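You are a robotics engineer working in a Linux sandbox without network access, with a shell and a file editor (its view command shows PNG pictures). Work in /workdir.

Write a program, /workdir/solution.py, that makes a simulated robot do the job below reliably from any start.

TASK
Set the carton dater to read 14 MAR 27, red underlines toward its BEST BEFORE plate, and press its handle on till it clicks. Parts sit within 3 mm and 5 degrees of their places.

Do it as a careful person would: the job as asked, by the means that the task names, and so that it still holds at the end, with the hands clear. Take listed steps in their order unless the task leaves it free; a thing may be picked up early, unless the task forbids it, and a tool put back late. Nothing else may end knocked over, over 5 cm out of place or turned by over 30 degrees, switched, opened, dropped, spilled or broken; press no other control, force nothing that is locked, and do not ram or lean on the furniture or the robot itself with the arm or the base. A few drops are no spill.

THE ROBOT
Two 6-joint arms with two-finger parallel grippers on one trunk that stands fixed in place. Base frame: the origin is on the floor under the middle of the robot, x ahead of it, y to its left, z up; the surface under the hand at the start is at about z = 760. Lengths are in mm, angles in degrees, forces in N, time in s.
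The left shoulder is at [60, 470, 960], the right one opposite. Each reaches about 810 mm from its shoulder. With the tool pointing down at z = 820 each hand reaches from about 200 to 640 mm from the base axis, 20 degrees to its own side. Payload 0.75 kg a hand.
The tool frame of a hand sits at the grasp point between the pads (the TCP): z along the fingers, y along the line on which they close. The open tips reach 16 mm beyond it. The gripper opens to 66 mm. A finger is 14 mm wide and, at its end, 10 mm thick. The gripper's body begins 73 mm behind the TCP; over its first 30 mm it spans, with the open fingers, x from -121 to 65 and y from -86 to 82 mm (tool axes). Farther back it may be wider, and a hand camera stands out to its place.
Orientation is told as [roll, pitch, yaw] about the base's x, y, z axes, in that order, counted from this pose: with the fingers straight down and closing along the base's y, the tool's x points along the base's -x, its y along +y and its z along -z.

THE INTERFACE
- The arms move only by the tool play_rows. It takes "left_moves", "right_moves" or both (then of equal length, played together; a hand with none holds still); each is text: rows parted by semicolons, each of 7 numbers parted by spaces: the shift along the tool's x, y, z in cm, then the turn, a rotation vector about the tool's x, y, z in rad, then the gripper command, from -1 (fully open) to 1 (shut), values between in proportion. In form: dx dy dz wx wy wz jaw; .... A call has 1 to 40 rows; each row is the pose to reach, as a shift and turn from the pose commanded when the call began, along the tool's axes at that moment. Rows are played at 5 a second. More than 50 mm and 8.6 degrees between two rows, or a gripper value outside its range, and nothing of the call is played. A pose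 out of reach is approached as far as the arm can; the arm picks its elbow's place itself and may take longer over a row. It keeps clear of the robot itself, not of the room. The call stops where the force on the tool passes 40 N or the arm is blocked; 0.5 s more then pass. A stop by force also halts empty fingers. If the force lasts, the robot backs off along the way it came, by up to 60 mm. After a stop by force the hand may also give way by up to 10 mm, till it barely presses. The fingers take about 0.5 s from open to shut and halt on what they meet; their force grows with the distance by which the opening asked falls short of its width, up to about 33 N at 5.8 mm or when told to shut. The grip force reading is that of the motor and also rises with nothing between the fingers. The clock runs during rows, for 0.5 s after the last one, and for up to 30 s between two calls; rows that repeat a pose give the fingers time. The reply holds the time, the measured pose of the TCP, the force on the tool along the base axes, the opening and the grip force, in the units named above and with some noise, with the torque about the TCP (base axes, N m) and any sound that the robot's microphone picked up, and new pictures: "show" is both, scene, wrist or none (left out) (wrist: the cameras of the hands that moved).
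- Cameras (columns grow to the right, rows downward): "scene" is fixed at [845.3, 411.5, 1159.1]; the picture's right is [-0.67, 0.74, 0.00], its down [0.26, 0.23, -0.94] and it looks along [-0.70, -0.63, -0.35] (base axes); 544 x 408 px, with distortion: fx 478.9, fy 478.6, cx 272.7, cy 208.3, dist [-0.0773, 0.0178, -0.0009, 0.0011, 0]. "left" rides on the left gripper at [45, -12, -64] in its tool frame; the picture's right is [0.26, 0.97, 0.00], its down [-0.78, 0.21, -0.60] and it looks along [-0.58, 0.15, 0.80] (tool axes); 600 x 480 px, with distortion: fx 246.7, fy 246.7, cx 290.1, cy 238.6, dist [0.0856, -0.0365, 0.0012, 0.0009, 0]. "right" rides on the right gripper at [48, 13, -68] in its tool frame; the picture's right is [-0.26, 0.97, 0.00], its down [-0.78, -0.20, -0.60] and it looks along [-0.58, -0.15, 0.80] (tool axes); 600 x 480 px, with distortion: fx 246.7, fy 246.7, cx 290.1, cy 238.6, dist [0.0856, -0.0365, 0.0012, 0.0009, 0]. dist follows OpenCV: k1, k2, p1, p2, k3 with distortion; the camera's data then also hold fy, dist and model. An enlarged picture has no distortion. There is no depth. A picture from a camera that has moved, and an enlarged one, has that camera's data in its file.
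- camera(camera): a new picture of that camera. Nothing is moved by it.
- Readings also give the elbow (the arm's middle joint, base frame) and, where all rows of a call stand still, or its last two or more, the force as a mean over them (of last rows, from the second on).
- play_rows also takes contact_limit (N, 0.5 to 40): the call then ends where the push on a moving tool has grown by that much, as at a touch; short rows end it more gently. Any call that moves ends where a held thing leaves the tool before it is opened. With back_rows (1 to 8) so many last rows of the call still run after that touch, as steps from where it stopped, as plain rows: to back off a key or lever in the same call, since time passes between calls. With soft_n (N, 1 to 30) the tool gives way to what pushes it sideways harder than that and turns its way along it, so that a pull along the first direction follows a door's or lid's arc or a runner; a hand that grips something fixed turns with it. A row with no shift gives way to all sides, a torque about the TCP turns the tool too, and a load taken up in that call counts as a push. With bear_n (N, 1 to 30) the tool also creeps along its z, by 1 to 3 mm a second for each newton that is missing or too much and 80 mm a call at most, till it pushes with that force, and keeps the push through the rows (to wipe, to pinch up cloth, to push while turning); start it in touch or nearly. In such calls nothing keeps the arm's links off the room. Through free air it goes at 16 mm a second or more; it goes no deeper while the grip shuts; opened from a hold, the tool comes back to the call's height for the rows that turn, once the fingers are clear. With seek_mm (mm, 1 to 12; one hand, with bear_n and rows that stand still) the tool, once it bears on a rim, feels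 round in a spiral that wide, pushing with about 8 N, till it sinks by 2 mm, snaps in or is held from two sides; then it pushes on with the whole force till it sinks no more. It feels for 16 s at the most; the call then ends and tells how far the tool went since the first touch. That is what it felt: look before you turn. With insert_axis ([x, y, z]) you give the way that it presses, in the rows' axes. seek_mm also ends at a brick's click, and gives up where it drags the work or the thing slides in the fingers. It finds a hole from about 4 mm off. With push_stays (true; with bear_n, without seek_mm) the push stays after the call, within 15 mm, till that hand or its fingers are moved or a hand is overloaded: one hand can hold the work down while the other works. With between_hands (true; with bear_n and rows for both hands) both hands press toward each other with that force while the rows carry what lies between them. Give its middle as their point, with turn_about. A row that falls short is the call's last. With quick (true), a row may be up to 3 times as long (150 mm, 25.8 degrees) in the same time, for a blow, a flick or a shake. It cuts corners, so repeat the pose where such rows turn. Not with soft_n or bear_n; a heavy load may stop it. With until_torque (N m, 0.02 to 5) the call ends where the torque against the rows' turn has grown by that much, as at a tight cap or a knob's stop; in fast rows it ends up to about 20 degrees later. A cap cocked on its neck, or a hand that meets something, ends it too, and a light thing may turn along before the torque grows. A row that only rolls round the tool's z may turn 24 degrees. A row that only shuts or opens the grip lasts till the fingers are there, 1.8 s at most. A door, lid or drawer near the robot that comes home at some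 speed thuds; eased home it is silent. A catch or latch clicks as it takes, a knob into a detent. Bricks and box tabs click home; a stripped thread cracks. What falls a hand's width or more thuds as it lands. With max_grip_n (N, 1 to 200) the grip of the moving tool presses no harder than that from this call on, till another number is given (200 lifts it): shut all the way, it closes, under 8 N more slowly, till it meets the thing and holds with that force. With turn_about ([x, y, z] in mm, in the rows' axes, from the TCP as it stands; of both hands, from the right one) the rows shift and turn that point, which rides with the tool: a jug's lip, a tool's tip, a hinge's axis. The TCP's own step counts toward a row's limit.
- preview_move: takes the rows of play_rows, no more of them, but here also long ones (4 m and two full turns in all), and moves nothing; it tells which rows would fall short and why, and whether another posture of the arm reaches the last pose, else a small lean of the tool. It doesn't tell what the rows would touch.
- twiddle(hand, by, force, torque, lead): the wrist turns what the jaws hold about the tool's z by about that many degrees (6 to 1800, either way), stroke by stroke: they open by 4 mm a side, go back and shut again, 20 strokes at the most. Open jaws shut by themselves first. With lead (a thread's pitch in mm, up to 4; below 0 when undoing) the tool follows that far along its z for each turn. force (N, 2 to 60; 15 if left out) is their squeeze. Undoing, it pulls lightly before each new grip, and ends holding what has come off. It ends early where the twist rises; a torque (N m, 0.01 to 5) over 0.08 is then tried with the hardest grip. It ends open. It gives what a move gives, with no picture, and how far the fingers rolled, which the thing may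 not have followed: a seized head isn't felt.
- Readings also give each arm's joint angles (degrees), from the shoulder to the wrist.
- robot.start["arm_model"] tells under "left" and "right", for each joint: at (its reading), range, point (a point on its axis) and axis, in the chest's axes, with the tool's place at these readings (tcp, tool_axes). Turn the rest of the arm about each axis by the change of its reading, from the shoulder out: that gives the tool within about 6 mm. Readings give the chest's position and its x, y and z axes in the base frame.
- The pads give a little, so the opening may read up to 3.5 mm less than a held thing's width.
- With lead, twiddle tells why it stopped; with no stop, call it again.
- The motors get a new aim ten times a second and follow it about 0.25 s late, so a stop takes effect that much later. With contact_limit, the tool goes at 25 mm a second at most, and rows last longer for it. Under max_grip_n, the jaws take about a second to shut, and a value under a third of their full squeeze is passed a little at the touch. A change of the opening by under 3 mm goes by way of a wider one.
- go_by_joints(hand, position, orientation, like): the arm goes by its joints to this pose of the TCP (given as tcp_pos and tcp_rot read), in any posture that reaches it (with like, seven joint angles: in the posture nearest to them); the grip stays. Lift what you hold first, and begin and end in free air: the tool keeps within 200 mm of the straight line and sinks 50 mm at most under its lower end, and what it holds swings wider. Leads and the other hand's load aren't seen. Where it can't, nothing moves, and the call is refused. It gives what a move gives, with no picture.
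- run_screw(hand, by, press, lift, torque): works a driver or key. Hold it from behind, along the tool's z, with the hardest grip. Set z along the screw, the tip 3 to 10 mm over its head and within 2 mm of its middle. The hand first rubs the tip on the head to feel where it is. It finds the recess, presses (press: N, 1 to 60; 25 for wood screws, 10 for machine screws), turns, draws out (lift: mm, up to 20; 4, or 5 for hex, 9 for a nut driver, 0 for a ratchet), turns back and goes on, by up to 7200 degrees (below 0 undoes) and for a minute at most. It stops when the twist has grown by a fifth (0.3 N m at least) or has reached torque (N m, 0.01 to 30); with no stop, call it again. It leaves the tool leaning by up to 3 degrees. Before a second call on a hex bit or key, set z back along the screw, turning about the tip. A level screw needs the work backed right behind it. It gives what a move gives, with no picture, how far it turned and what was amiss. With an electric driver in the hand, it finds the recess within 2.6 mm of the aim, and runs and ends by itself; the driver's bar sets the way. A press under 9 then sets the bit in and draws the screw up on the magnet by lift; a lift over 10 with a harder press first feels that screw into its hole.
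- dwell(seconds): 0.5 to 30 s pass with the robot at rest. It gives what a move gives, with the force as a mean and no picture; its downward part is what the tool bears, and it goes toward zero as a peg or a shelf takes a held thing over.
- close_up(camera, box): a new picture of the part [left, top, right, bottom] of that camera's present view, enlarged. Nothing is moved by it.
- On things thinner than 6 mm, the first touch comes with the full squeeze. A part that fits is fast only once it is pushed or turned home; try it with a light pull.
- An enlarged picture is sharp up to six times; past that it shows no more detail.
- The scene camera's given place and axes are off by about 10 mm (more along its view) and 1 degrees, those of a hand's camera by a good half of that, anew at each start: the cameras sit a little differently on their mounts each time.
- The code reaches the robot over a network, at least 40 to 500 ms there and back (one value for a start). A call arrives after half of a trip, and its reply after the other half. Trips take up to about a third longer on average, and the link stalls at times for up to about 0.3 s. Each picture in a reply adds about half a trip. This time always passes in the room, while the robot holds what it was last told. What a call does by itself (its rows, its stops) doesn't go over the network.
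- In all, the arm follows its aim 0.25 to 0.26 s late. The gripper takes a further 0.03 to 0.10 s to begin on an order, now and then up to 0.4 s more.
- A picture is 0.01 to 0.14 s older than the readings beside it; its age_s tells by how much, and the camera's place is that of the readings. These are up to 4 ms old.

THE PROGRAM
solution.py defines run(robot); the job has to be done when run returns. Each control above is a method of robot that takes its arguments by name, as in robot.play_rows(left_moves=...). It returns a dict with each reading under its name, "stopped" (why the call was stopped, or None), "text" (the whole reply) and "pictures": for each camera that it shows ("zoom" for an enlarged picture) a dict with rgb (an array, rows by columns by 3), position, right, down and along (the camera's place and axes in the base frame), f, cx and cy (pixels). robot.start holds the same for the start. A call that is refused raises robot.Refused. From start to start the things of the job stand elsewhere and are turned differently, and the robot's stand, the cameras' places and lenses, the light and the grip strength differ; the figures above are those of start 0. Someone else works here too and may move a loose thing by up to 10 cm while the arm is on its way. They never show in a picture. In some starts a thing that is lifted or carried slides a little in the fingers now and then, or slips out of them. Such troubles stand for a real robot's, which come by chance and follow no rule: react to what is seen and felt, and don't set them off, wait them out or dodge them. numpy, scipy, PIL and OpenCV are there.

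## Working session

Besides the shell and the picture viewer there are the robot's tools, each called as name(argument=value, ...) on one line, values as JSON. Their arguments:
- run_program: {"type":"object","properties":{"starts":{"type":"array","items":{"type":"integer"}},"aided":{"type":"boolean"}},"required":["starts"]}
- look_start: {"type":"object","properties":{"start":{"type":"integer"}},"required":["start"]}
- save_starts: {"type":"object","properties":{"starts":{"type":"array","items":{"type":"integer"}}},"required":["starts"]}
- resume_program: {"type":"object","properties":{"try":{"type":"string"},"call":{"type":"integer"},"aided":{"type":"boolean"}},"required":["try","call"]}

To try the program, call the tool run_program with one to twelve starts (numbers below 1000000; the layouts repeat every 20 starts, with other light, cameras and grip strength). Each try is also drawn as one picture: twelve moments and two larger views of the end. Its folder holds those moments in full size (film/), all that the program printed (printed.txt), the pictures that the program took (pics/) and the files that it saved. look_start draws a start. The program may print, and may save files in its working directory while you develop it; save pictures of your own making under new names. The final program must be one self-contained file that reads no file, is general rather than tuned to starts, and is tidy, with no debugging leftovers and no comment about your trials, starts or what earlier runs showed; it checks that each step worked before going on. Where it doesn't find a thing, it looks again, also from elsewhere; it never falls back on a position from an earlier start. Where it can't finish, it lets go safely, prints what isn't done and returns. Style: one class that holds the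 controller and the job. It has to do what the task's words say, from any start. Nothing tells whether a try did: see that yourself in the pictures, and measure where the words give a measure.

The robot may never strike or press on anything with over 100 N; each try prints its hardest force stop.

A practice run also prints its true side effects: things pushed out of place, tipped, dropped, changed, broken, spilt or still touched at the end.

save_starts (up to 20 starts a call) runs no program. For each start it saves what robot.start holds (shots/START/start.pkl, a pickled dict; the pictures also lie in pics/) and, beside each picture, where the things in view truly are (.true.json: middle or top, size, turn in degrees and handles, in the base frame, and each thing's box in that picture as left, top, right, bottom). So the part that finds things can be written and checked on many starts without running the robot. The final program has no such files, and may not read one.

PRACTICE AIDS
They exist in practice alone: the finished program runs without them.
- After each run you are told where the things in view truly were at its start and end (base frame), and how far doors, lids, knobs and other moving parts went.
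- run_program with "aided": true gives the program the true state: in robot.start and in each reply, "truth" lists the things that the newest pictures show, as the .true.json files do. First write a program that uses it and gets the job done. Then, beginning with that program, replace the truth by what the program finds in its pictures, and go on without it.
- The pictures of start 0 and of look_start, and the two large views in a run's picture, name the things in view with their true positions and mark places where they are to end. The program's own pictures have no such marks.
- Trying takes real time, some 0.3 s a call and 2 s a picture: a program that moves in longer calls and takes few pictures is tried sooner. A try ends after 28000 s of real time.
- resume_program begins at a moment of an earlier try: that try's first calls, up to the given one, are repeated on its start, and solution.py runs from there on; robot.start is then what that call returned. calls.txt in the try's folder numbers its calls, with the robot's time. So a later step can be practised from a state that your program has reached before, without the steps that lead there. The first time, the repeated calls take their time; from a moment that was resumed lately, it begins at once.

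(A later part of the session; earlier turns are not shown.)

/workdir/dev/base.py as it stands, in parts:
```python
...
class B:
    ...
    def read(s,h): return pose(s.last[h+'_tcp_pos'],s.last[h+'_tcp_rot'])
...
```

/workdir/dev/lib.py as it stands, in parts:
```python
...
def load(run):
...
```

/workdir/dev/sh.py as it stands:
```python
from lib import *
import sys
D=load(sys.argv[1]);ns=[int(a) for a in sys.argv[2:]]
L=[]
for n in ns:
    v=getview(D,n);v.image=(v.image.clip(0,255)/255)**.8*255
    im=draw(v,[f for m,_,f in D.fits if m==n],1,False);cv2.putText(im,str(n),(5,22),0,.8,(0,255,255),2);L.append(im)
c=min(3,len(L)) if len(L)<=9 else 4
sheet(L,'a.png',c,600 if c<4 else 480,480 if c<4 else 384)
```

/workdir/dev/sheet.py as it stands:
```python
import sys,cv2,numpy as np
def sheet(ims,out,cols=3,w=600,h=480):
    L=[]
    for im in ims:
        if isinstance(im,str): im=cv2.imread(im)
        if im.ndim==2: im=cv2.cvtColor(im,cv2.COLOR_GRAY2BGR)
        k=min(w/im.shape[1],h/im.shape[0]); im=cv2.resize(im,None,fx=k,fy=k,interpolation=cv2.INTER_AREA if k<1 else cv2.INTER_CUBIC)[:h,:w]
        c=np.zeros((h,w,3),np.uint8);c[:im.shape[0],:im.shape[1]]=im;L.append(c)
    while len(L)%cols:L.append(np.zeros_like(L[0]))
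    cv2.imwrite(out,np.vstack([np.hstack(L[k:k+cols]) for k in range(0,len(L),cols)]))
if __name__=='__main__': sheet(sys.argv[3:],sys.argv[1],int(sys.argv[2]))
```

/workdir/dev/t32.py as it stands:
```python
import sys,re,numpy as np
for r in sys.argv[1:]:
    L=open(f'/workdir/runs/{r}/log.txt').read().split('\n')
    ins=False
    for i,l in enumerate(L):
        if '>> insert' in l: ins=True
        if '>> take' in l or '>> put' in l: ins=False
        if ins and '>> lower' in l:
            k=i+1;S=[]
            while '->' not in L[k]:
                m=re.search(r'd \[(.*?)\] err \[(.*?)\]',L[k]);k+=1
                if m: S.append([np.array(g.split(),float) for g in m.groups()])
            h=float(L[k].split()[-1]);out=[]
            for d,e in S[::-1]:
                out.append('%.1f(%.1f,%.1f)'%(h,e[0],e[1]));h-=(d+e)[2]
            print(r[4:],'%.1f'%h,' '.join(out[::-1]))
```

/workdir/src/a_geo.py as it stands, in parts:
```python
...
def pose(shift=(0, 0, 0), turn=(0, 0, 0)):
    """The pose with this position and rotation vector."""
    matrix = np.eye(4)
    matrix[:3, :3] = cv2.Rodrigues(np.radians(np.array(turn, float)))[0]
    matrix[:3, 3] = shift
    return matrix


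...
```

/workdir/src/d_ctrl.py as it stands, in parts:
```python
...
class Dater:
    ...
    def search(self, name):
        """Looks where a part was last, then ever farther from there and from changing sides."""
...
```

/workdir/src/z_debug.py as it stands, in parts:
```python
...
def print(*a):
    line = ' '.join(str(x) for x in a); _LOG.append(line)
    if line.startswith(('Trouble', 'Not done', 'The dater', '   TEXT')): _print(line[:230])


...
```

run_program(starts=[0,2,3,4,7,8])

```text
start 0: the program ran to its end; ended at 841 s after 389 calls; force stops 0; side effects: none; picture: runs/014_start0/film.png
truly, at the start (base frame, mm): dater frame middle [430.0, -130.0, 774.0], turned 72.0 degrees; digit seven block middle [388.0, 178.0, 781.0], turned -106.0 degrees; digit one block middle [365.0, 97.0, 781.0], turned -106.0 degrees; march block middle [448.0, 161.0, 781.0], turned -106.0 degrees; digit two block middle [436.0, 121.0, 781.0], turned -106.0 degrees; digit four block middle [414.0, 40.0, 781.0], turned -106.0 degrees; dater handle middle [373.0, -317.0, 794.0], turned -117.0 degrees; digit three block middle [354.0, 56.0, 781.0], turned -106.0 degrees; may block middle [377.0, 137.0, 781.0], turned -106.0 degrees; digit nine block middle [425.0, 80.0, 781.0], turned -106.0 degrees; type case middle [401.0, 109.0, 767.0], turned -106.0 degrees; sealed nutmeg pouch middle [575.0, -235.0, 767.0]; waybill sticker middle [575.0, -420.0, 761.0], turned -94.0 degrees; label backing card middle [575.0, -420.0, 760.0], turned -94.0 degrees; teacup middle [570.0, 50.0, 791.0], turned 60.0 degrees; teacup middle [580.0, -70.0, 791.0], turned -70.0 degrees
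truly, at the end (base frame, mm): dater frame middle [429.0, -133.0, 774.0], turned 73.0 degrees; digit seven block middle [436.0, -89.0, 777.0], turned 73.0 degrees; digit one block middle [409.0, -173.0, 777.0], turned 74.0 degrees; march block middle [423.0, -131.0, 777.0], turned 73.0 degrees; digit two block middle [430.0, -110.0, 777.0], turned 73.0 degrees; digit four block middle [416.0, -152.0, 777.0], turned 73.0 degrees; dater handle middle [423.0, -131.0, 812.0], turned 73.0 degrees; may block middle [376.0, 137.0, 781.0], turned -105.0 degrees; waybill sticker middle [575.0, -420.0, 761.0], turned -94.0 degrees; label backing card middle [575.0, -420.0, 760.0], turned -94.0 degrees; open mango pouch middle [610.0, 365.0, 768.0]; sealed nutmeg pouch middle [575.0, -235.0, 767.0]; type case middle [400.0, 109.0, 767.0], turned -105.0 degrees; thank-you card middle [560.0, 190.0, 761.0], turned -95.0 degrees; digit nine block middle [425.0, 80.0, 781.0], turned -105.0 degrees; digit three block middle [354.0, 56.0, 781.0], turned -105.0 degrees
Trouble: part 4 caught on the rim
   TEXT ['heard: snap'] ['stopped', 'text', 'clock', 'heard', 'pictures']
The dater reads 14 MAR 27 and its handle is on.

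start 2: the program ran to its end; ended at 966 s after 465 calls; force stops 0; side effects: none; picture: runs/014_start2/film.png
truly, at the start (base frame, mm): dater frame middle [457.0, -97.0, 774.0], turned -141.0 degrees; digit seven block middle [389.0, 251.0, 781.0], turned -77.0 degrees; digit one block middle [408.0, 170.0, 781.0], turned -77.0 degrees; march block middle [449.0, 266.0, 781.0], turned -77.0 degrees; digit two block middle [459.0, 225.0, 781.0], turned -77.0 degrees; digit four block middle [478.0, 143.0, 781.0], turned -77.0 degrees; dater handle middle [425.0, -224.0, 794.0], turned 166.0 degrees; digit three block middle [418.0, 129.0, 781.0], turned -77.0 degrees; may block middle [398.0, 211.0, 781.0], turned -77.0 degrees; digit nine block middle [468.0, 184.0, 781.0], turned -77.0 degrees; type case middle [433.0, 197.0, 767.0], turned -77.0 degrees; sealed nutmeg pouch middle [625.0, -85.0, 767.0]; waybill sticker middle [625.0, -270.0, 761.0], turned -94.0 degrees; label backing card middle [625.0, -270.0, 760.0], turned -94.0 degrees
truly, at the end (base frame, mm): dater frame middle [462.0, -93.0, 774.0], turned -141.0 degrees; digit seven block middle [431.0, -125.0, 777.0], turned -141.0 degrees; digit one block middle [500.0, -70.0, 777.0], turned -141.0 degrees; march block middle [466.0, -97.0, 777.0], turned -141.0 degrees; digit two block middle [448.0, -111.0, 777.0], turned -141.0 degrees; digit four block middle [483.0, -84.0, 777.0], turned -141.0 degrees; dater handle middle [465.0, -97.0, 812.0], turned 39.0 degrees; may block middle [398.0, 212.0, 781.0], turned -77.0 degrees; type case middle [433.0, 199.0, 767.0], turned -77.0 degrees; digit nine block middle [468.0, 185.0, 781.0], turned -77.0 degrees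; digit three block middle [417.0, 130.0, 781.0], turned -77.0 degrees; thank-you card middle [610.0, 340.0, 761.0], turned -95.0 degrees; waybill sticker middle [625.0, -270.0, 761.0], turned -94.0 degrees; label backing card middle [625.0, -270.0, 760.0], turned -94.0 degrees; teacup middle [620.0, 200.0, 791.0], turned 60.0 degrees; open mango pouch middle [660.0, 515.0, 768.0]
truly, parts that move: kettle switch turns from 0 (shut) to 14 (open) degrees: 0 at the start, 0 to 0 on the way, 0 at the end
Trouble: part 4 is not where it was expected
   TEXT ['heard: snap'] ['stopped', 'text', 'clock', 'heard', 'pictures']
The dater reads 14 MAR 27 and its handle is on.

start 3: the program ran to its end; ended at 713 s after 343 calls; force stops 0; side effects: none; picture: runs/014_start3/film.png
truly, at the start (base frame, mm): dater frame middle [432.0, 41.0, 774.0], turned -77.0 degrees; digit seven block middle [348.0, 334.0, 781.0], turned -117.0 degrees; digit one block middle [310.0, 259.0, 781.0], turned -117.0 degrees; march block middle [403.0, 306.0, 781.0], turned -117.0 degrees; digit two block middle [384.0, 268.0, 781.0], turned -117.0 degrees; digit four block middle [346.0, 194.0, 781.0], turned -117.0 degrees; dater handle middle [326.0, -152.0, 794.0], turned 73.0 degrees; digit nine block middle [365.0, 231.0, 781.0], turned -117.0 degrees; may block middle [329.0, 297.0, 781.0], turned -117.0 degrees; type case middle [347.0, 264.0, 767.0], turned -117.0 degrees; digit three block middle [290.0, 222.0, 781.0], turned -117.0 degrees; teacup middle [570.0, 250.0, 791.0], turned 60.0 degrees; sealed nutmeg pouch middle [575.0, -35.0, 767.0]; waybill sticker middle [575.0, -220.0, 761.0], turned -94.0 degrees; label backing card middle [575.0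, -220.0, 760.0], turned -94.0 degrees; teacup middle [580.0, 130.0, 791.0], turned -70.0 degrees
truly, at the end (base frame, mm): dater frame middle [436.0, 48.0, 774.0], turned -77.0 degrees; digit seven block middle [452.0, 6.0, 777.0], turned -77.0 degrees; digit one block middle [432.0, 93.0, 777.0], turned -77.0 degrees; march block middle [443.0, 49.0, 777.0], turned -77.0 degrees; digit two block middle [447.0, 28.0, 777.0], turned -77.0 degrees; digit four block middle [437.0, 71.0, 777.0], turned -77.0 degrees; dater handle middle [442.0, 49.0, 812.0], turned -77.0 degrees; may block middle [329.0, 297.0, 781.0], turned -117.0 degrees; type case middle [347.0, 264.0, 767.0], turned -117.0 degrees; digit nine block middle [365.0, 231.0, 781.0], turned -117.0 degrees; digit three block middle [291.0, 222.0, 781.0], turned -117.0 degrees; thank-you card middle [560.0, 390.0, 761.0], turned -95.0 degrees; teacup middle [570.0, 250.0, 791.0], turned 60.0 degrees; waybill sticker middle [575.0, -220.0, 761.0], turned -94.0 degrees; label backing card middle [575.0, -220.0, 760.0], turned -94.0 degrees; teacup middle [580.0, 130.0, 791.0], turned -70.0 degrees
truly, parts that move: kettle switch turns from 0 (shut) to 14 (open) degrees: 0 at the start, 0 to 0 on the way, 0 at the end
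Trouble: part MAR caught on the rim
Trouble: part handle caught on the rim
   TEXT ['heard: snap'] ['stopped', 'text', 'clock', 'heard', 'pictures']
The dater reads 14 MAR 27 and its handle is on.

start 4: the program ran to its end; ended at 631 s after 332 calls; force stops 0; side effects: type is still touched; picture: runs/014_start4/film.png
truly, at the start (base frame, mm): dater frame middle [348.0, -55.0, 774.0], turned -110.0 degrees; digit seven block middle [333.0, 201.0, 781.0], turned -71.0 degrees; digit one block middle [360.0, 121.0, 781.0], turned -71.0 degrees; march block middle [392.0, 221.0, 781.0], turned -71.0 degrees; digit two block middle [405.0, 181.0, 781.0], turned -71.0 degrees; digit four block middle [433.0, 102.0, 781.0], turned -71.0 degrees; dater handle middle [404.0, -321.0, 794.0], turned 30.0 degrees; may block middle [347.0, 161.0, 781.0], turned -71.0 degrees; digit three block middle [374.0, 82.0, 781.0], turned -71.0 degrees; digit nine block middle [419.0, 141.0, 781.0], turned -71.0 degrees; type case middle [383.0, 151.0, 767.0], turned -71.0 degrees; teacup middle [570.0, 150.0, 791.0], turned 60.0 degrees; sealed nutmeg pouch middle [575.0, -135.0, 767.0]; teacup middle [580.0, 30.0, 791.0], turned -70.0 degrees; waybill sticker middle [575.0, -320.0, 761.0], turned -94.0 degrees; label backing card middle [575.0, -320.0, 760.0], turned -94.0 degrees
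truly, at the end (base frame, mm): dater frame middle [347.0, -56.0, 774.0], turned -110.0 degrees; digit seven block middle [334.0, -383.0, 948.0], turned 179.0 degrees; digit one block middle [367.0, -17.0, 777.0], turned -110.0 degrees; march block middle [352.0, -58.0, 777.0], turned -110.0 degrees; digit two block middle [345.0, -78.0, 777.0], turned -110.0 degrees; digit four block middle [360.0, -38.0, 777.0], turned -110.0 degrees; dater handle middle [404.0, -321.0, 794.0], turned 30.0 degrees; may block middle [346.0, 161.0, 781.0], turned -71.0 degrees; type case middle [382.0, 151.0, 767.0], turned -71.0 degrees; digit nine block middle [419.0, 142.0, 781.0], turned -71.0 degrees; thank-you card middle [560.0, 290.0, 761.0], turned -95.0 degrees; waybill sticker middle [575.0, -320.0, 761.0], turned -94.0 degrees; label backing card middle [575.0, -320.0, 760.0], turned -94.0 degrees; open mango pouch middle [610.0, 465.0, 768.0]; digit three block middle [373.0, 82.0, 781.0], turned -71.0 degrees; teacup middle [570.0, 150.0, 791.0], turned 60.0 degrees
Trouble: part 7 caught on the rim
Trouble: part 7 caught on the rim
Trouble: part 7 caught on the rim
Trouble: part 7 caught on the rim
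Trouble: part 7 caught on the rim
Trouble: part 7 caught on the rim
Not done: 7, handle not fitted, because part 7 caught on the rim.

start 7: the program ran to its end; ended at 449 s after 171 calls; force stops 0; side effects: type is still touched; picture: runs/014_start7/film.png
truly, at the start (base frame, mm): dater frame middle [404.0, -82.0, 774.0], turned -102.0 degrees; digit seven block middle [338.0, 279.0, 781.0], turned -81.0 degrees; digit one block middle [351.0, 196.0, 781.0], turned -81.0 degrees; march block middle [399.0, 288.0, 781.0], turned -81.0 degrees; digit two block middle [406.0, 246.0, 781.0], turned -81.0 degrees; digit four block middle [418.0, 163.0, 781.0], turned -81.0 degrees; dater handle middle [365.0, -258.0, 794.0], turned -119.0 degrees; digit three block middle [357.0, 154.0, 781.0], turned -81.0 degrees; digit nine block middle [412.0, 205.0, 781.0], turned -81.0 degrees; may block middle [344.0, 237.0, 781.0], turned -81.0 degrees; type case middle [378.0, 221.0, 767.0], turned -81.0 degrees; teacup middle [620.0, 200.0, 791.0], turned 60.0 degrees; teacup middle [630.0, 80.0, 791.0], turned -70.0 degrees; sealed nutmeg pouch middle [625.0, -85.0, 767.0]; waybill sticker middle [625.0, -270.0, 761.0], turned -94.0 degrees; label backing card middle [625.0, -270.0, 760.0], turned -94.0 degrees
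truly, at the end (base frame, mm): dater frame middle [404.0, -82.0, 774.0], turned -102.0 degrees; digit seven block middle [338.0, 279.0, 781.0], turned -81.0 degrees; digit one block middle [335.0, 376.0, 950.0], turned 0.0 degrees; march block middle [399.0, 288.0, 781.0], turned -81.0 degrees; digit two block middle [406.0, 246.0, 781.0], turned -81.0 degrees; digit four block middle [418.0, 163.0, 781.0], turned -81.0 degrees; dater handle middle [365.0, -258.0, 794.0], turned -119.0 degrees; may block middle [344.0, 237.0, 781.0], turned -81.0 degrees; type case middle [378.0, 221.0, 767.0], turned -81.0 degrees; digit nine block middle [412.0, 205.0, 781.0], turned -81.0 degrees; digit three block middle [357.0, 154.0, 781.0], turned -81.0 degrees; thank-you card middle [610.0, 340.0, 761.0], turned -95.0 degrees; waybill sticker middle [625.0, -270.0, 761.0], turned -94.0 degrees; label backing card middle [625.0, -270.0, 760.0], turned -94.0 degrees; teacup middle [620.0, 200.0, 791.0], turned 60.0 degrees; open mango pouch middle [660.0, 515.0, 768.0]
Trouble: part 1 caught on the rim
Trouble: part 1 caught on the rim
Trouble: part 1 caught on the rim
Trouble: part 1 caught on the rim
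Trouble: part 1 caught on the rim
Trouble: part 1 caught on the rim
Not done: 1, 4, MAR, 2, 7, handle not fitted, because part 1 caught on the rim.

start 8: the program ran to its end; ended at 588 s after 313 calls; force stops 0; side effects: none; picture: runs/014_start8/film.png
truly, at the start (base frame, mm): dater frame middle [350.0, 25.0, 774.0], turned -76.0 degrees; digit seven block middle [407.0, 321.0, 781.0], turned -87.0 degrees; digit one block middle [412.0, 237.0, 781.0], turned -87.0 degrees; march block middle [469.0, 324.0, 781.0], turned -87.0 degrees; digit two block middle [449.0, 282.0, 789.0], turned -16.0 degrees; digit four block middle [476.0, 198.0, 781.0], turned -87.0 degrees; dater handle middle [407.0, -161.0, 794.0], turned 60.0 degrees; digit three block middle [414.0, 195.0, 781.0], turned -87.0 degrees; may block middle [410.0, 279.0, 781.0], turned -87.0 degrees; digit nine block middle [474.0, 240.0, 781.0], turned -87.0 degrees; type case middle [442.0, 260.0, 767.0], turned -87.0 degrees; sealed nutmeg pouch middle [625.0, -85.0, 767.0]; teacup middle [620.0, 200.0, 791.0], turned 60.0 degrees; teacup middle [630.0, 80.0, 791.0], turned -70.0 degrees; thank-you card middle [610.0, 340.0, 761.0], turned -95.0 degrees; waybill sticker middle [625.0, -270.0, 761.0], turned -94.0 degrees
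truly, at the end (base frame, mm): dater frame middle [355.0, 28.0, 774.0], turned -76.0 degrees; digit seven block middle [371.0, -14.0, 777.0], turned -76.0 degrees; digit one block middle [350.0, 72.0, 777.0], turned -75.0 degrees; march block middle [361.0, 29.0, 777.0], turned -76.0 degrees; digit two block middle [366.0, 8.0, 777.0], turned -76.0 degrees; digit four block middle [356.0, 50.0, 777.0], turned -76.0 degrees; dater handle middle [361.0, 29.0, 812.0], turned 104.0 degrees; may block middle [410.0, 279.0, 781.0], turned -87.0 degrees; type case middle [442.0, 260.0, 767.0], turned -87.0 degrees; digit nine block middle [474.0, 240.0, 781.0], turned -87.0 degrees; digit three block middle [414.0, 195.0, 781.0], turned -87.0 degrees; thank-you card middle [610.0, 340.0, 761.0], turned -95.0 degrees; waybill sticker middle [625.0, -270.0, 761.0], turned -94.0 degrees; label backing card middle [625.0, -270.0, 760.0], turned -94.0 degrees; teacup middle [620.0, 200.0, 791.0], turned 60.0 degrees; open mango pouch middle [660.0, 515.0, 768.0]
truly, parts that move: kettle switch turns from 0 (shut) to 14 (open) degrees: 0 at the start, 0 to 0 on the way, 0 at the end
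Trouble: part handle caught on the rim
Trouble: part handle caught on the rim
   TEXT ['heard: snap'] ['stopped', 'text', 'clock', 'heard', 'pictures']
The dater reads 14 MAR 27 and its handle is on.
```

```bash
cd /workdir/dev; cat > st.sh <<'E'
#!/bin/sh
# short story of tries
for r in "$@"; do for d in /workdir/runs/$r*; do echo "== $(basename $d)"; grep -E ">> (take|put_down|insert|search|press)|Trouble|error|TEXT|Not done|The dater" $d/log.txt | sed -E "s/, array.*//; s/^([0-9]+)\.[0-9] >> /\1 /; s/\['left'/L/; s/\['right'/R/; s/[][',]//g; s/  +/ /g; s/Trouble:/!!/" | cut -c1-90 | tr '\n' '|' | cut -c1-2500; echo; done; done
E
chmod +x st.sh; ./st.sh 014
```

```text
== 014_start0
168 search handle|184 search MAR|190 take L 7|225 put_down L|259 take R 7|298 insert R| error 0.35 -0.34 -0.31 0.74 -0.28 0.19|327 take L 2|357 put_down L|388 take R 2|422 insert R| error 0.15 -0.34 0.08 0.81 -0.56 0.15|454 take L MAR|490 put_down L|520 take R MAR|551 insert R| error 0.44 -0.2 -0.32 0.6 0.3 0.09|578 take R 4|612 insert R|!! part 4 caught on the rim|641 insert R| error 0.97 -0.51 0.89 0.08 -0.35 0.02|671 take R 1|699 insert R| error -0.3 0.13 0.24 1.45 -1.25 1.09|748 take R handle|776 insert R| TEXT heard: snap stopped text clock heard pictures|809 press R| error 0.14 0.22 -0.25 -0.23 0.19 -0. |The dater reads 14 MAR 27 and its handle is on.|

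== 014_start2
161 search handle|176 search MAR|183 take L 1|216 put_down L|247 take R 1|275 insert R| error 0.23 -0.13 0.9 -0.31 -0.62 0.24|305 take L 4|335 put_down L|359 take R 4|!! part 4 is not where it was expected|375 search 4|386 take R 4|415 insert R| error 0.22 0.14 0.43 0.23 -0.02 -0.04|460 take L MAR|498 put_down L|529 take R MAR|562 insert R| error 0.82 0.03 1.02 -0.44 -1.99 0.02|604 take L 2|635 put_down L|667 take R 2|708 insert R| error -0. -0.54 0.08 1.21 0.31 -0.21|746 take L 7|775 put_down L|806 take R 7|844 insert R| error 0.46 -0.23 1.36 0.34 -1.82 -0.06|887 take R handle|919 insert R| TEXT heard: snap stopped text clock heard pictures|940 press R| error 0.55 0.04 0.34 -0.21 0.16 0.15|The dater reads 14 MAR 27 and its handle is on.|

== 014_start3
164 search handle|180 search MAR|188 take L 7|232 insert L| error 0.54 0.11 0.17 -0.71 1.21 0.1 |267 take L 2|303 insert L| error 0.46 0.31 0.24 -0.45 1.49 -0.37|342 take L MAR|379 insert L|!! part MAR caught on the rim|412 insert L| error -0.09 0.22 0.28 1.04 0.4 0.28|452 take L 4|478 insert L| error 0.9 0.21 0.94 -0.44 -0.8 -0.15|509 take L 1|553 insert L| error -0.19 -0.21 -0.42 1.02 -0.17 -0.05|595 take R handle|631 insert R|!! part handle caught on the rim|663 insert R| TEXT heard: snap stopped text clock heard pictures|684 press R| error 0.02 -0.52 1.17 0.68 -0.56 -0.07|The dater reads 14 MAR 27 and its handle is on.|

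== 014_start4
158 search handle|173 search MAR|178 take L 1|208 insert L| error -0.38 0.09 0.63 -0.21 0.28 0.11|236 take L 4|259 insert L| error -0.29 -0.35 0.72 0.03 0.42 0.17|296 take L MAR|320 insert L| error -0.61 -0.08 0.91 -0.35 1.44 0.19|352 take L 2|374 insert L| error -0.45 -0.5 1.19 -0.36 0.9 -0.33|412 take L 7|438 put_down L|463 take R 7|505 insert R|!! part 7 caught on the rim|529 insert R|!! part 7 caught on the rim|550 insert R|!! part 7 caught on the rim|567 insert R|!! part 7 caught on the rim|584 insert R|!! part 7 caught on the rim|605 insert R|!! part 7 caught on the rim|Not done: 7 handle not fitted because part 7 caught on the rim.|

== 014_start7
179 search handle|199 search MAR|208 take L 1|269 insert L|!! part 1 caught on the rim|300 insert L|!! part 1 caught on the rim|328 insert L|!! part 1 caught on the rim|362 insert L|!! part 1 caught on the rim|396 insert L|!! part 1 caught on the rim|418 insert L|!! part 1 caught on the rim|Not done: 1 4 MAR 2 7 handle not fitted because part 1 caught on the rim.|

== 014_start8
155 search handle|171 search MAR|178 take L 7|225 insert L| error -0.47 -0.04 1.12 -0.83 -0.03 -0.24|261 take L 2|285 insert L| error 0.19 0.29 -0.02 1.32 -1.19 0.18|312 take L MAR|335 insert L| error 0.33 0.31 -0.36 1.49 -0.19 0.3 |367 take L 4|385 insert L| error -0. 0.28 0.29 0.75 -0.9 0.2 |413 take L 1|432 insert L| error -0.06 0.23 0.17 0.81 -0.63 0.2 |462 take R handle|496 insert R|!! part handle caught on the rim|521 insert R|!! part handle caught on the rim|538 insert R| TEXT heard: snap stopped text clock heard pictures|561 press R| error 0.2 0.04 0.17 0.68 0.03 -0.19|The dater reads 14 MAR 27 and its handle is on.|
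```

```bash
cd /workdir/dev; python t32.py 014_start4 014_start7 014_start8 014_start3| cut -c1-170; grep -A32 "^269.* >> insert" ../runs/014_start7/log.txt | cut -c1-170;  grep -A24 "^529.* >> insert" ../runs/014_start4/log.txt | cut -c1-170
```

```text
start4 23.2 24.0(1.1,-0.4) 24.0(-0.3,0.1) 10.1(1.8,0.1) 5.9(1.7,0.2) 2.9(2.0,-0.2) 0.8(1.8,-0.1) 0.4(1.9,-0.2) 0.4(2.2,-0.5) 0.4(2.1,-0.4)
start4 23.1 23.2(-1.0,0.7) 22.7(0.5,-0.7) 22.6(0.5,-0.2) 12.8(1.1,0.9) 10.0(1.2,0.2) 9.2(1.6,-0.6) 6.5(1.9,-0.7) 4.3(1.2,0.1) 1.1(0.8,0.1) 0.6(1.3,-0.5) 1.5(1.9,-1.1) 0.5
start4 23.4 26.2(1.0,-0.8) 28.1(-0.6,0.3) 26.9(-0.7,1.2) 23.4(-0.5,1.1) 11.3(1.5,0.0) 7.0(1.0,-0.3) 1.3(1.2,-0.4) 0.3(1.3,-0.7) 0.2(1.6,-0.9) 0.3(1.4,-0.7) 0.3(1.4,-0.3)
start4 22.1 21.1(0.8,-0.9) 21.6(1.2,-1.6) 20.8(0.3,-0.2) 24.6(1.4,-2.1) 27.4(0.1,-0.5) 18.2(2.3,-1.2) 14.1(1.4,-0.1) 10.7(1.3,-0.3) 7.2(1.6,-0.2) 7.0(2.5,-1.2) 2.1(0.7,-0
start4 23.9 24.2(-0.9,0.3) 18.3(2.0,2.5) 18.3(1.2,2.2) 18.3(1.6,2.5) 18.3(1.9,2.9)
start4 23.9 24.9(0.2,0.5) 24.7(-0.6,-0.1) 24.8(-0.1,0.0) 25.1(0.1,0.2) 18.0(2.0,2.4) 18.1(2.0,2.2) 18.1(2.3,2.8) 18.1(2.6,3.2)
start4 23.4 24.5(-0.5,-0.2) 18.1(2.7,2.7) 18.0(1.9,2.4) 18.0(2.4,2.7) 18.0(2.7,3.3)
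start4 22.5 23.9(-0.1,0.4) 18.5(2.4,3.0) 18.5(1.6,1.6) 18.4(1.6,2.1) 18.4(2.4,3.1)
start4 24.6 25.5(0.2,-0.5) 25.7(-0.2,0.6) 25.8(-0.3,0.4) 25.9(-0.1,0.3) 18.1(1.6,2.7) 18.0(1.5,3.0) 18.0(1.9,3.3) 17.9(2.3,3.7)
start4 24.3 26.2(1.3,0.2) 25.6(0.4,0.2) 25.5(-0.1,-0.1) 17.7(1.8,2.5) 17.8(1.7,2.1) 17.7(2.1,2.5) 17.7(2.5,3.1)
start7 27.4 28.6(0.9,-1.2) 27.2(0.1,0.4) 18.0(1.2,-2.2) 18.1(0.3,-0.9) 18.1(1.4,-1.1) 17.9(1.6,-1.7)
start7 24.4 26.0(0.5,-0.9) 25.3(-2.0,1.4) 26.1(1.1,-0.6) 25.6(0.1,-0.2) 17.8(1.6,-1.8) 17.8(1.2,-1.4) 17.8(1.3,-1.5) 17.9(2.3,-2.3)
start7 22.7 23.8(1.6,-0.6) 23.2(-2.0,0.5) 23.8(0.8,-0.3) 24.1(-0.9,-0.9) 24.3(0.9,0.1) 24.5(0.5,-0.4) 24.5(0.4,-0.3) 17.7(1.4,-1.0) 17.9(1.8,-0.9) 18.3(1.2,-0.9) 18.1(1.8
start7 22.4 23.0(-0.5,0.6) 23.1(0.2,0.8) 23.2(0.3,0.8) 23.6(0.8,0.3) 23.2(-0.8,-1.1) 23.1(-0.2,-0.7) 23.4(-0.1,0.5) 17.6(0.9,-2.0) 17.9(1.0,-0.5) 17.8(1.2,-2.2) 17.8(1.5,
start7 24.0 24.5(0.6,-0.1) 18.0(1.8,-1.7) 18.0(1.7,-1.8) 18.0(2.1,-2.0) 17.8(2.4,-2.1)
start7 24.2 25.6(0.2,-0.1) 18.0(1.8,-2.2) 18.0(1.5,-1.4) 18.0(1.2,-1.6) 17.9(1.4,-1.3)
start8 25.2 26.2(-0.2,-0.8) 26.1(-0.9,0.7) 26.5(-0.5,0.6) 27.1(0.1,0.1) 17.9(1.5,-3.0) 17.9(0.3,-1.4) 11.9(0.3,-0.5) 8.0(0.6,-0.8) 3.5(0.7,-1.6) 1.2(-0.0,-0.4) 1.2(1.8,-2
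start8 26.6 25.9(-0.0,0.2) 11.2(0.1,-0.9) 9.0(0.1,-0.6) 2.9(-0.9,1.4) 0.7(-0.5,1.2) 0.4(0.2,-0.7) 0.2(1.1,-1.4) 0.2(0.7,-1.2)
start8 23.3 23.4(-1.1,1.4) 23.8(-0.7,1.1) 24.1(0.4,-0.6) 24.1(0.1,-0.1) 11.6(-0.1,-0.5) 7.9(0.0,-0.3) 4.3(-0.1,-0.2) 1.3(0.4,-0.6) 0.4(0.4,-0.6) 0.3(0.5,-0.6) 0.4(0.4,-0.
start8 23.6 24.2(0.7,-0.9) 24.8(0.1,0.3) 16.1(1.4,-2.2) 16.0(0.7,-1.2) 10.1(0.0,-0.9) 4.5(0.2,0.0) 1.0(0.0,0.0) 0.8(0.6,-0.7) 0.7(0.8,-1.0) 0.7(1.0,-1.5)
start8 23.3 23.4(-0.2,0.2) 17.2(1.4,-2.3) 17.3(1.1,-1.6) 16.8(1.0,-1.4) 13.3(1.2,-0.7) 9.9(0.0,-0.2) 6.5(0.4,-1.0) 2.8(0.4,-0.6) 0.5(0.1,-0.4) 0.4(0.5,-0.7) 0.5(0.5,-0.7)
start8 16.8 17.4(-0.0,-1.1) 18.1(-0.8,0.0) 16.5(0.5,0.5) 17.2(0.0,0.6) 10.1(1.1,1.8) 10.2(0.8,1.9) 10.0(0.3,1.6) 10.0(0.5,2.0)
start8 17.3 18.6(0.4,0.5) 10.4(1.4,1.7) 10.4(1.6,1.9) 10.4(1.7,2.2) 10.4(1.9,2.5)
start8 18.8 19.0(0.1,-0.6) 10.3(1.5,1.9) 10.0(1.6,0.9) 8.8(1.4,0.7) 5.6(0.4,0.3) 4.0(0.9,1.6) 2.1(0.8,0.9) 1.6(0.7,1.4) 0.7(1.3,0.5) 0.6(1.4,0.6) 0.5(1.2,0.5) 0.5(1.2,0.4
start3 24.2 25.5(0.5,-0.6) 25.9(0.1,-0.2) 14.0(0.5,-0.8) 12.5(0.4,-0.3) 8.6(0.3,-0.5) 5.6(0.2,-0.5) 2.1(-0.2,-0.2) 0.6(0.3,-0.2) 0.6(0.2,-0.5) 0.7(0.4,-0.4) 0.8(0.4,-0.3)
start3 24.5 25.3(1.0,-0.3) 25.1(-0.8,0.5) 26.2(0.8,-1.4) 26.1(0.7,-0.4) 26.0(-0.2,0.1) 12.7(0.7,-0.9) 9.6(0.4,-0.5) 7.0(0.4,-0.7) 5.3(0.7,-0.5) 3.3(0.5,-0.6) 1.0(0.6,-0.7
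start3 23.4 24.9(1.2,0.1) 25.1(0.5,0.5) 25.1(-0.5,-0.5) 25.2(-0.5,-0.4) 25.2(-0.6,-0.2) 25.3(-0.2,-0.3) 15.4(1.2,-1.2) 15.5(1.1,-0.7) 15.5(1.7,-1.7) 15.6(1.8,-1.8)
start3 25.6 25.7(-0.5,0.4) 26.1(-0.3,-0.9) 26.1(0.6,0.9) 26.2(0.8,0.6) 26.2(0.7,0.4) 26.0(0.1,0.2) 16.5(1.3,0.2) 16.4(1.4,-1.1) 15.3(0.7,-0.9) 15.3(1.0,-1.5) 10.9(0.4,-0.
start3 22.5 22.0(-0.1,1.1) 22.7(0.1,-0.3) 12.9(0.6,-1.2) 9.2(0.6,-0.6) 5.8(0.4,-0.6) 1.8(0.5,-0.4) 0.9(0.5,-0.9) 0.7(0.9,-0.9) 0.8(1.0,-1.0) 0.7(1.1,-1.2)
start3 24.4 25.2(0.4,0.9) 24.8(0.6,-0.1) 24.5(-1.5,1.1) 24.5(0.9,-0.5) 24.5(0.6,-0.5) 23.4(-1.2,1.3) 24.3(0.8,-1.6) 24.3(0.9,-0.8) 11.5(-0.7,0.5) 9.2(0.6,-0.1) 6.0(0.2,-0
start3 17.9 18.5(0.4,0.2) 10.9(0.1,0.3) 10.8(0.6,0.6) 10.8(0.5,0.6) 10.7(1.1,1.1)
start3 20.3 20.3(-0.4,-1.2) 20.8(-0.2,-0.3) 3.7(0.6,-0.9) 1.7(0.9,-0.0) 0.8(0.9,0.1) 0.6(-0.1,-0.7) 0.6(0.1,0.1) 0.6(0.0,0.3)
269.9 >> insert ['left']
   mv 278.9 l 23 d [  69.38 -238.74    5.71] err [1.72 0.96 3.79] dq [ 0.14 -0.38 -0.01  0.2   0.16 -0.01] 
  pic 26 track 1 score 0.91 n 224 moved [-0.58 -0.05  0.3   0.15 -0.26  0.07] at [424.93 -36.81 838.56] -101.8
  pic 27 track frame score 0.89 n 440 moved [-0.78 -1.65 -1.36  0.14  0.04 -0.09] at [406.97 -78.57 776.64] -101.9
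   mv 283.9 l 2 d [ -3.2   -0.43 -24.46] err [-0.78 -0.65  4.43] dq [-0.1  -0.41 -0.06  0.14  0.35  0.11] 
  pic 28 track frame score 0.97 n 299 moved [0.07 0.14 0.09 0.05 0.02 0.05] at [407.09 -78.67 776.73] -101.9
  pic 29 track 1 score 0.93 n 231 moved [ 0.25 -0.02 -0.13 -0.95 -0.16 -0.23] at [421.28 -38.33 819.05] -102.6
283.9 >> seat ['left', array([ 422.  ,  -36.84,  791.23,   -0.  ,   -0.  , -101.85]), '.']
283.9 >> lower ['left', array([421.91, -38.27, 784.7 , 123.22,  99.18, -30.68]), '.', '.', '.']
   nd 288.5 l d [ 3.91 -1.66  0.76] err [ 0.95 -1.22  0.41] spin -0.18 
   nd 290.2 l d [-1.38  0.86 -0.33] err [ 0.1   0.39 -1.1 ] spin 0.05 
   nd 292.0 l d [ -3.18   3.41 -16.76] err [ 1.21 -2.17  7.54] spin 0.25 ('F', [2.6, -1.1, 1.5])
   nd 293.8 l d [-0.93  2.2  -4.82] err [ 0.3  -0.93  4.98] spin -0.10 ('F', [-3.6, 2.1, 3.3])
   nd 295.6 l d [-1.26  1.34 -6.45] err [ 1.44 -1.11  6.41] spin -0.04 ('F', [-2.8, 1.8, 3.4])
   nd 297.4 l d [-1.1   1.39 -7.98] err [ 1.58 -1.67  7.79] spin 0.01 ('F', [-1.2, 0.7, 4.1])
   -> 17.88053041305784
   -> 17.88053041305784
Trouble: part 1 caught on the rim
297.4 >> recover []
   mv 300.9 l 9 d [-0.   -0.   66.81] err [-1.44  1.77 -3.95] dq [ 0.03  0.01  0.67 -0.08 -0.14  0.19] ('F', [0.8, -1.2, 0.2])
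300.9 >> insert ['left']
   mv 303.2 l 3 d [  0.77  -1.73 -38.52] err [0.72 1.33 1.19] dq [ 0.2  -0.15  0.09 -0.18  0.22  0.33] 
  pic 30 track 1 score 0.91 n 225 moved [-0.2   0.02  0.13  0.99 -0.18  0.14] at [422.74 -35.78 834.49] -102.0
  pic 31 track frame score 0.92 n 408 moved [ 0.12  0.11  0.06  0.09  0.03 -0.04] at [407.18 -78.81 776.79] -101.9
   mv 308.1 l 2 d [ -0.78  -1.63 -20.26] err [-0.38  0.45  1.21] dq [-0.05 -0.1  -0.12  0.3   0.35 -0.15] 
  pic 32 track frame score 0.98 n 275 moved [-0.28  0.12 -0.08  0.08  0.06  0.02] at [407.35 -78.55 776.71] -101.9
  pic 33 track 1 score 0.93 n 231 moved [ 0.11 -0.04 -0.05 -0.93  0.02 -0.27] at [422.03 -37.27 816.19] -102.4
308.1 >> seat ['left', array([ 422.28,  -36.73,  791.21,   -0.  ,   -0.  , -101.87]), '.']
308.1 >> lower ['left', array([422.19, -38.23, 784.6 , 123.23,  99.41, -30.56]), '.', '.', '.']
   nd 312.7 l d [ 3.2  -2.05  0.73] err [ 0.53 -0.88  0.92] spin 0.14 
   nd 314.4 l d [-0.74  0.47 -0.18] err [-2.04  1.36 -0.52] spin 0.00 
   nd 316.2 l d [ 2.06 -1.31  0.47] err [ 1.11 -0.57  0.34] spin 0.07 
   nd 318.0 l d [-0.98  0.62 -0.23] err [ 0.07 -0.17 -0.3 ] spin -0.09 
529.1 >> insert ['right']
   mv 531.3 r 3 d [  0.34   0.65 -38.77] err [1.44 1.02 0.46] dq [-0.08  0.18 -0.4   0.06  0.17 -0.2 ] 
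  pic 71 track 7 score 0.99 n 209 moved [-0.1   0.02 -0.08  0.23  0.25 -0.07] at [341.78 -92.26 834.51] -108.8
  pic 72 track frame score 0.97 n 277 moved [ 0.05  0.35  0.09  0.03  0.09 -0.08] at [348.55 -49.94 777.73] -108.9
   mv 535.0 r 2 d [ -1.31  -1.28 -19.29] err [ 0.21 -0.68  0.42] dq [ 0.01 -0.1   0.06 -0.29  0.05  0.3 ] 
  pic 73 track frame score 0.95 n 155 moved [-0.01 -0.55 -0.2   0.12  0.04  0.13] at [348.03 -49.76 777.52] -108.8
  pic 74 track 7 score 0.95 n 201 moved [ 0.01 -0.01  0.02 -0.03 -0.28 -0.01] at [340.39 -94.09 815.98] -109.0
535.0 >> seat ['right', array([ 339.56,  -93.35,  792.02,   -0.  ,   -0.  , -108.76]), '.']
535.0 >> lower ['right', array([339.96, -93.09, 780.21, -97.99, 136.35,  12.18]), '.', '.', '.']
   nd 537.6 r d [1.49 3.71 0.86] err [0.18 0.49 0.2 ] spin -0.44 
   nd 539.0 r d [-0.34 -0.35 -0.11] err [-0.57 -0.14 -0.12] spin 0.02 
   nd 540.5 r d [ 0.45 -0.33  0.  ] err [-0.08  0.04  0.1 ] spin 0.02 
   nd 541.9 r d [0.35 0.36 0.11] err [0.1  0.25 0.22] spin -0.13 
   nd 543.3 r d [ -3.53  -4.42 -14.79] err [1.97 2.43 7.72] spin 0.15 ('F', [-0.3, -0.7, 5.8])
   nd 544.7 r d [-2.03 -2.33 -4.93] err [2.04 2.23 5.03] spin -0.01 ('F', [-0.3, 0.1, 3.4])
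   nd 546.2 r d [-2.38 -2.78 -6.56] err [2.26 2.79 6.53] spin -0.01 ('F', [0.9, -1.4, 4.5])
   nd 547.6 r d [-2.74 -3.24 -8.17] err [2.65 3.24 8.17] spin 0.15 ('F', [-1.4, -1.0, 5.2])
   -> 18.11100396590325
   -> 18.11100396590325
Trouble: part 7 caught on the rim
547.6 >> recover []
   mv 550.6 r 9 d [-0.   -0.   65.62] err [-0.43 -1.15 -2.01] dq [ 0.03  0.22 -0.01 -0.26  0.22  0.3 ] ('F', [0.4, 0.7, -0.1])
550.6 >> insert ['right']
   mv 552.8 r 3 d [ -0.03   0.12 -39.52] err [ 0.01 -0.14 -0.6 ] dq [ 0.07 -0.    0.16 -0.23 -0.27  0.12] 
  pic 75 track 7 score 0.93 n 198 moved [ 0.07 -0.    0.06 -0.03  0.37  0.01] at [339.66 -93.61 833.57] -108.7
```

```bash
cd /workdir/dev; python - <<'E'
import json,glob
f=glob.glob('/workdir/shots/4/pics/*.true.json')[0]
d=json.load(open(f));print(d.keys());print([t for t in d['things'] if 'block' in t['name']][:1])
E
ls ../runs/014_start4/pics | head -5; python sh.py 014_start4 73 74 77 78; cp a.png b.png; python sh.py 014_start7 28 29;python -c "
import cv2,numpy as np
a=cv2.imread('a.png');b=cv2.imread('b.png');b[480:,600:]=a;cv2.imwrite('a.png',b)"
```

```text
dict_keys(['time_s', 'things'])
[{'name': 'digit seven block', 'centre': [333.0, 201.0, 781.0], 'size': [20.0, 26.0, 31.0], 'yaw': -71.0, 'tilt': 0, 'foot_top_z': [766.0, 797.0], 'box': [345, 333, 367, 361]}]
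000_left.json
000_left.png
000_right.json
000_right.png
000_scene.json
```

View /workdir/dev/a.png

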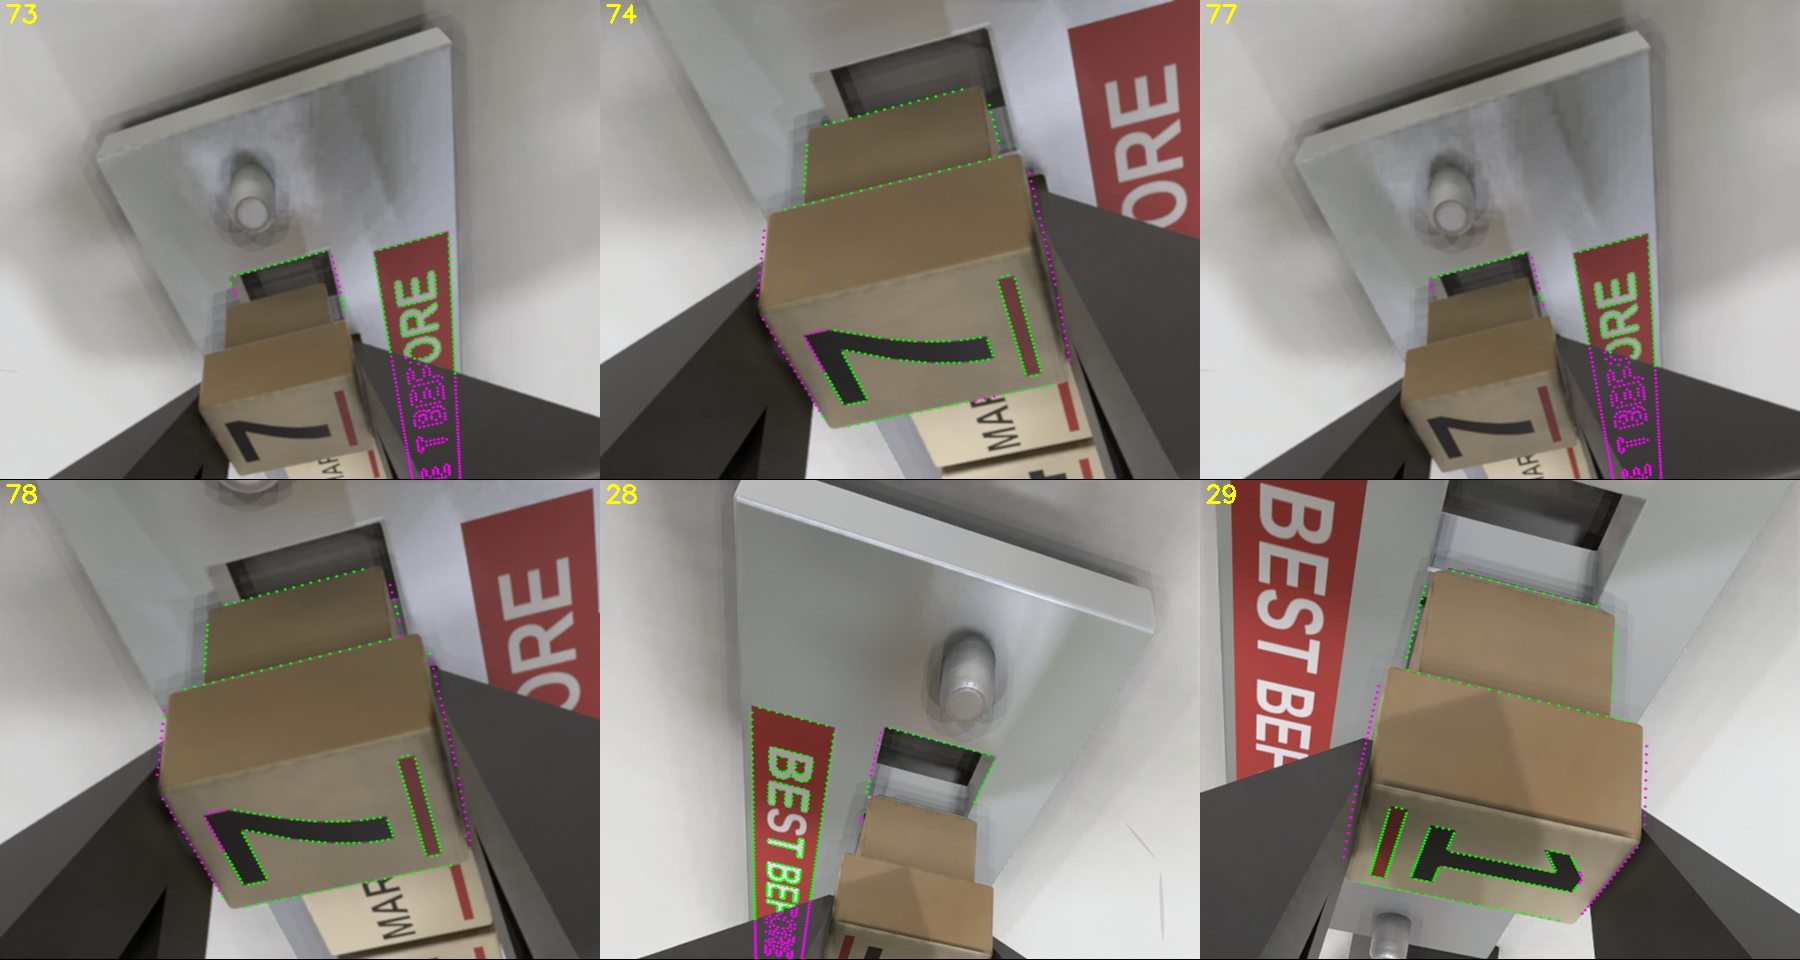

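```bash
cd /workdir/dev; cat > t33.py <<'E'
from lib import *
import sys,re
for d in sorted(sum((glob.glob(f'/workdir/runs/{r}*') for r in sys.argv[1:]),[])):
    f=d+'/log.txt' if os.path.exists(d+'/log.txt') else d+'/printed.txt'
    L=open(f).read().split('\n');ins=False;out=[]
    for i,l in enumerate(L):
        if '>> insert' in l: ins=True;arm=l.split("'")[1][0]
        if '>> take' in l: ins=False;name=l.split("'")[3]
        if '>> put' in l: ins=False
        if ins and '>> lower' in l:
            v=np.array(re.search(r'array\(\[(.*?)\]',l).group(1).split(','),float);T=pose(v[:3],v[3:])
            k=i+1
            while '->' not in L[k]:k+=1
            out.append('%s%s t%d %.1f'%(arm,name[:3],-np.degrees(np.arcsin(T[2,0])),float(L[k].split()[-1])))
        if 'error' in l and l.startswith('   error'): out[-1]+=' (%.1f)'%float(l.split('[')[1].split()[2])
    print(d[-10:],' | '.join(out))
E
python t33.py 013 014
```

```text
013_start0 r7 t0 16.5 | r7 t0 -0.3 (-0.2) | r2 t0 0.6 (0.1) | rMAR t-1 6.4 (-0.7) | r4 t13 0.1 (0.9) | r1 t-14 0.3 (-0.2)
013_start2 r1 t15 0.6 (0.4) | r4 t14 17.5 | r4 t14 17.6 | r4 t14 0.5 (0.6) | rMAR t15 16.8 | rMAR t15 17.0 | rMAR t15 16.9 | rMAR t15 16.8 | rMAR t15 16.9 | rMAR t15 0.4 (0.6) | r2 t15 17.5 | r2 t15 17.5 | r2 t15 0.9 (0.0) | r7 t14 17.3 | r7 t13 17.5 | r7 t13 17.6 | r7 t13 17.9 | r7 t12 17.8 | r7 t12 17.4
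013_start3 l7 t-13 0.2 (0.3) | l2 t-13 16.0 | l2 t-12 1.3 (0.6) | lMAR t13 17.3 | lMAR t13 17.5 | lMAR t13 15.5 | lMAR t14 17.0 | lMAR t14 16.1 | lMAR t14 17.2
014_start0 r7 t0 -0.3 (-0.3) | r2 t0 -0.1 (0.1) | rMAR t0 -0.4 (-0.3) | r4 t15 14.8 | r4 t15 0.4 (0.9) | r1 t-16 6.7 (0.2) | rhan t0 0.2 (-0.2)
014_start2 r1 t15 0.8 (0.9) | r4 t14 1.2 (0.4) | rMAR t0 -0.1 (1.0) | r2 t0 0.3 (0.1) | r7 t0 1.4 (1.4) | rhan t2 -0.6 (0.3)
014_start3 l7 t-13 0.8 (0.2) | l2 t-14 0.7 (0.2) | lMAR t15 15.6 | lMAR t12 0.7 (0.3) | l4 t0 0.7 (0.9) | l1 t0 0.8 (-0.4) | rhan t31 10.7 | rhan t31 0.6 (1.2)
014_start4 l1 t14 0.4 (0.6) | l4 t14 0.5 (0.7) | lMAR t14 0.3 (0.9) | l2 t14 0.8 (1.2) | r7 t14 18.3 | r7 t14 18.1 | r7 t14 18.0 | r7 t13 18.4 | r7 t13 17.9 | r7 t13 17.7
014_start7 l1 t28 17.9 | l1 t28 17.9 | l1 t28 18.1 | l1 t28 17.8 | l1 t28 17.8 | l1 t29 17.9
014_start8 l7 t11 1.2 (1.1) | l2 t-3 0.2 (-0.0) | lMAR t0 0.4 (-0.4) | l4 t0 0.7 (0.3) | l1 t0 0.6 (0.2) | rhan t14 10.0 | rhan t13 10.4 | rhan t13 0.5 (0.2)
```

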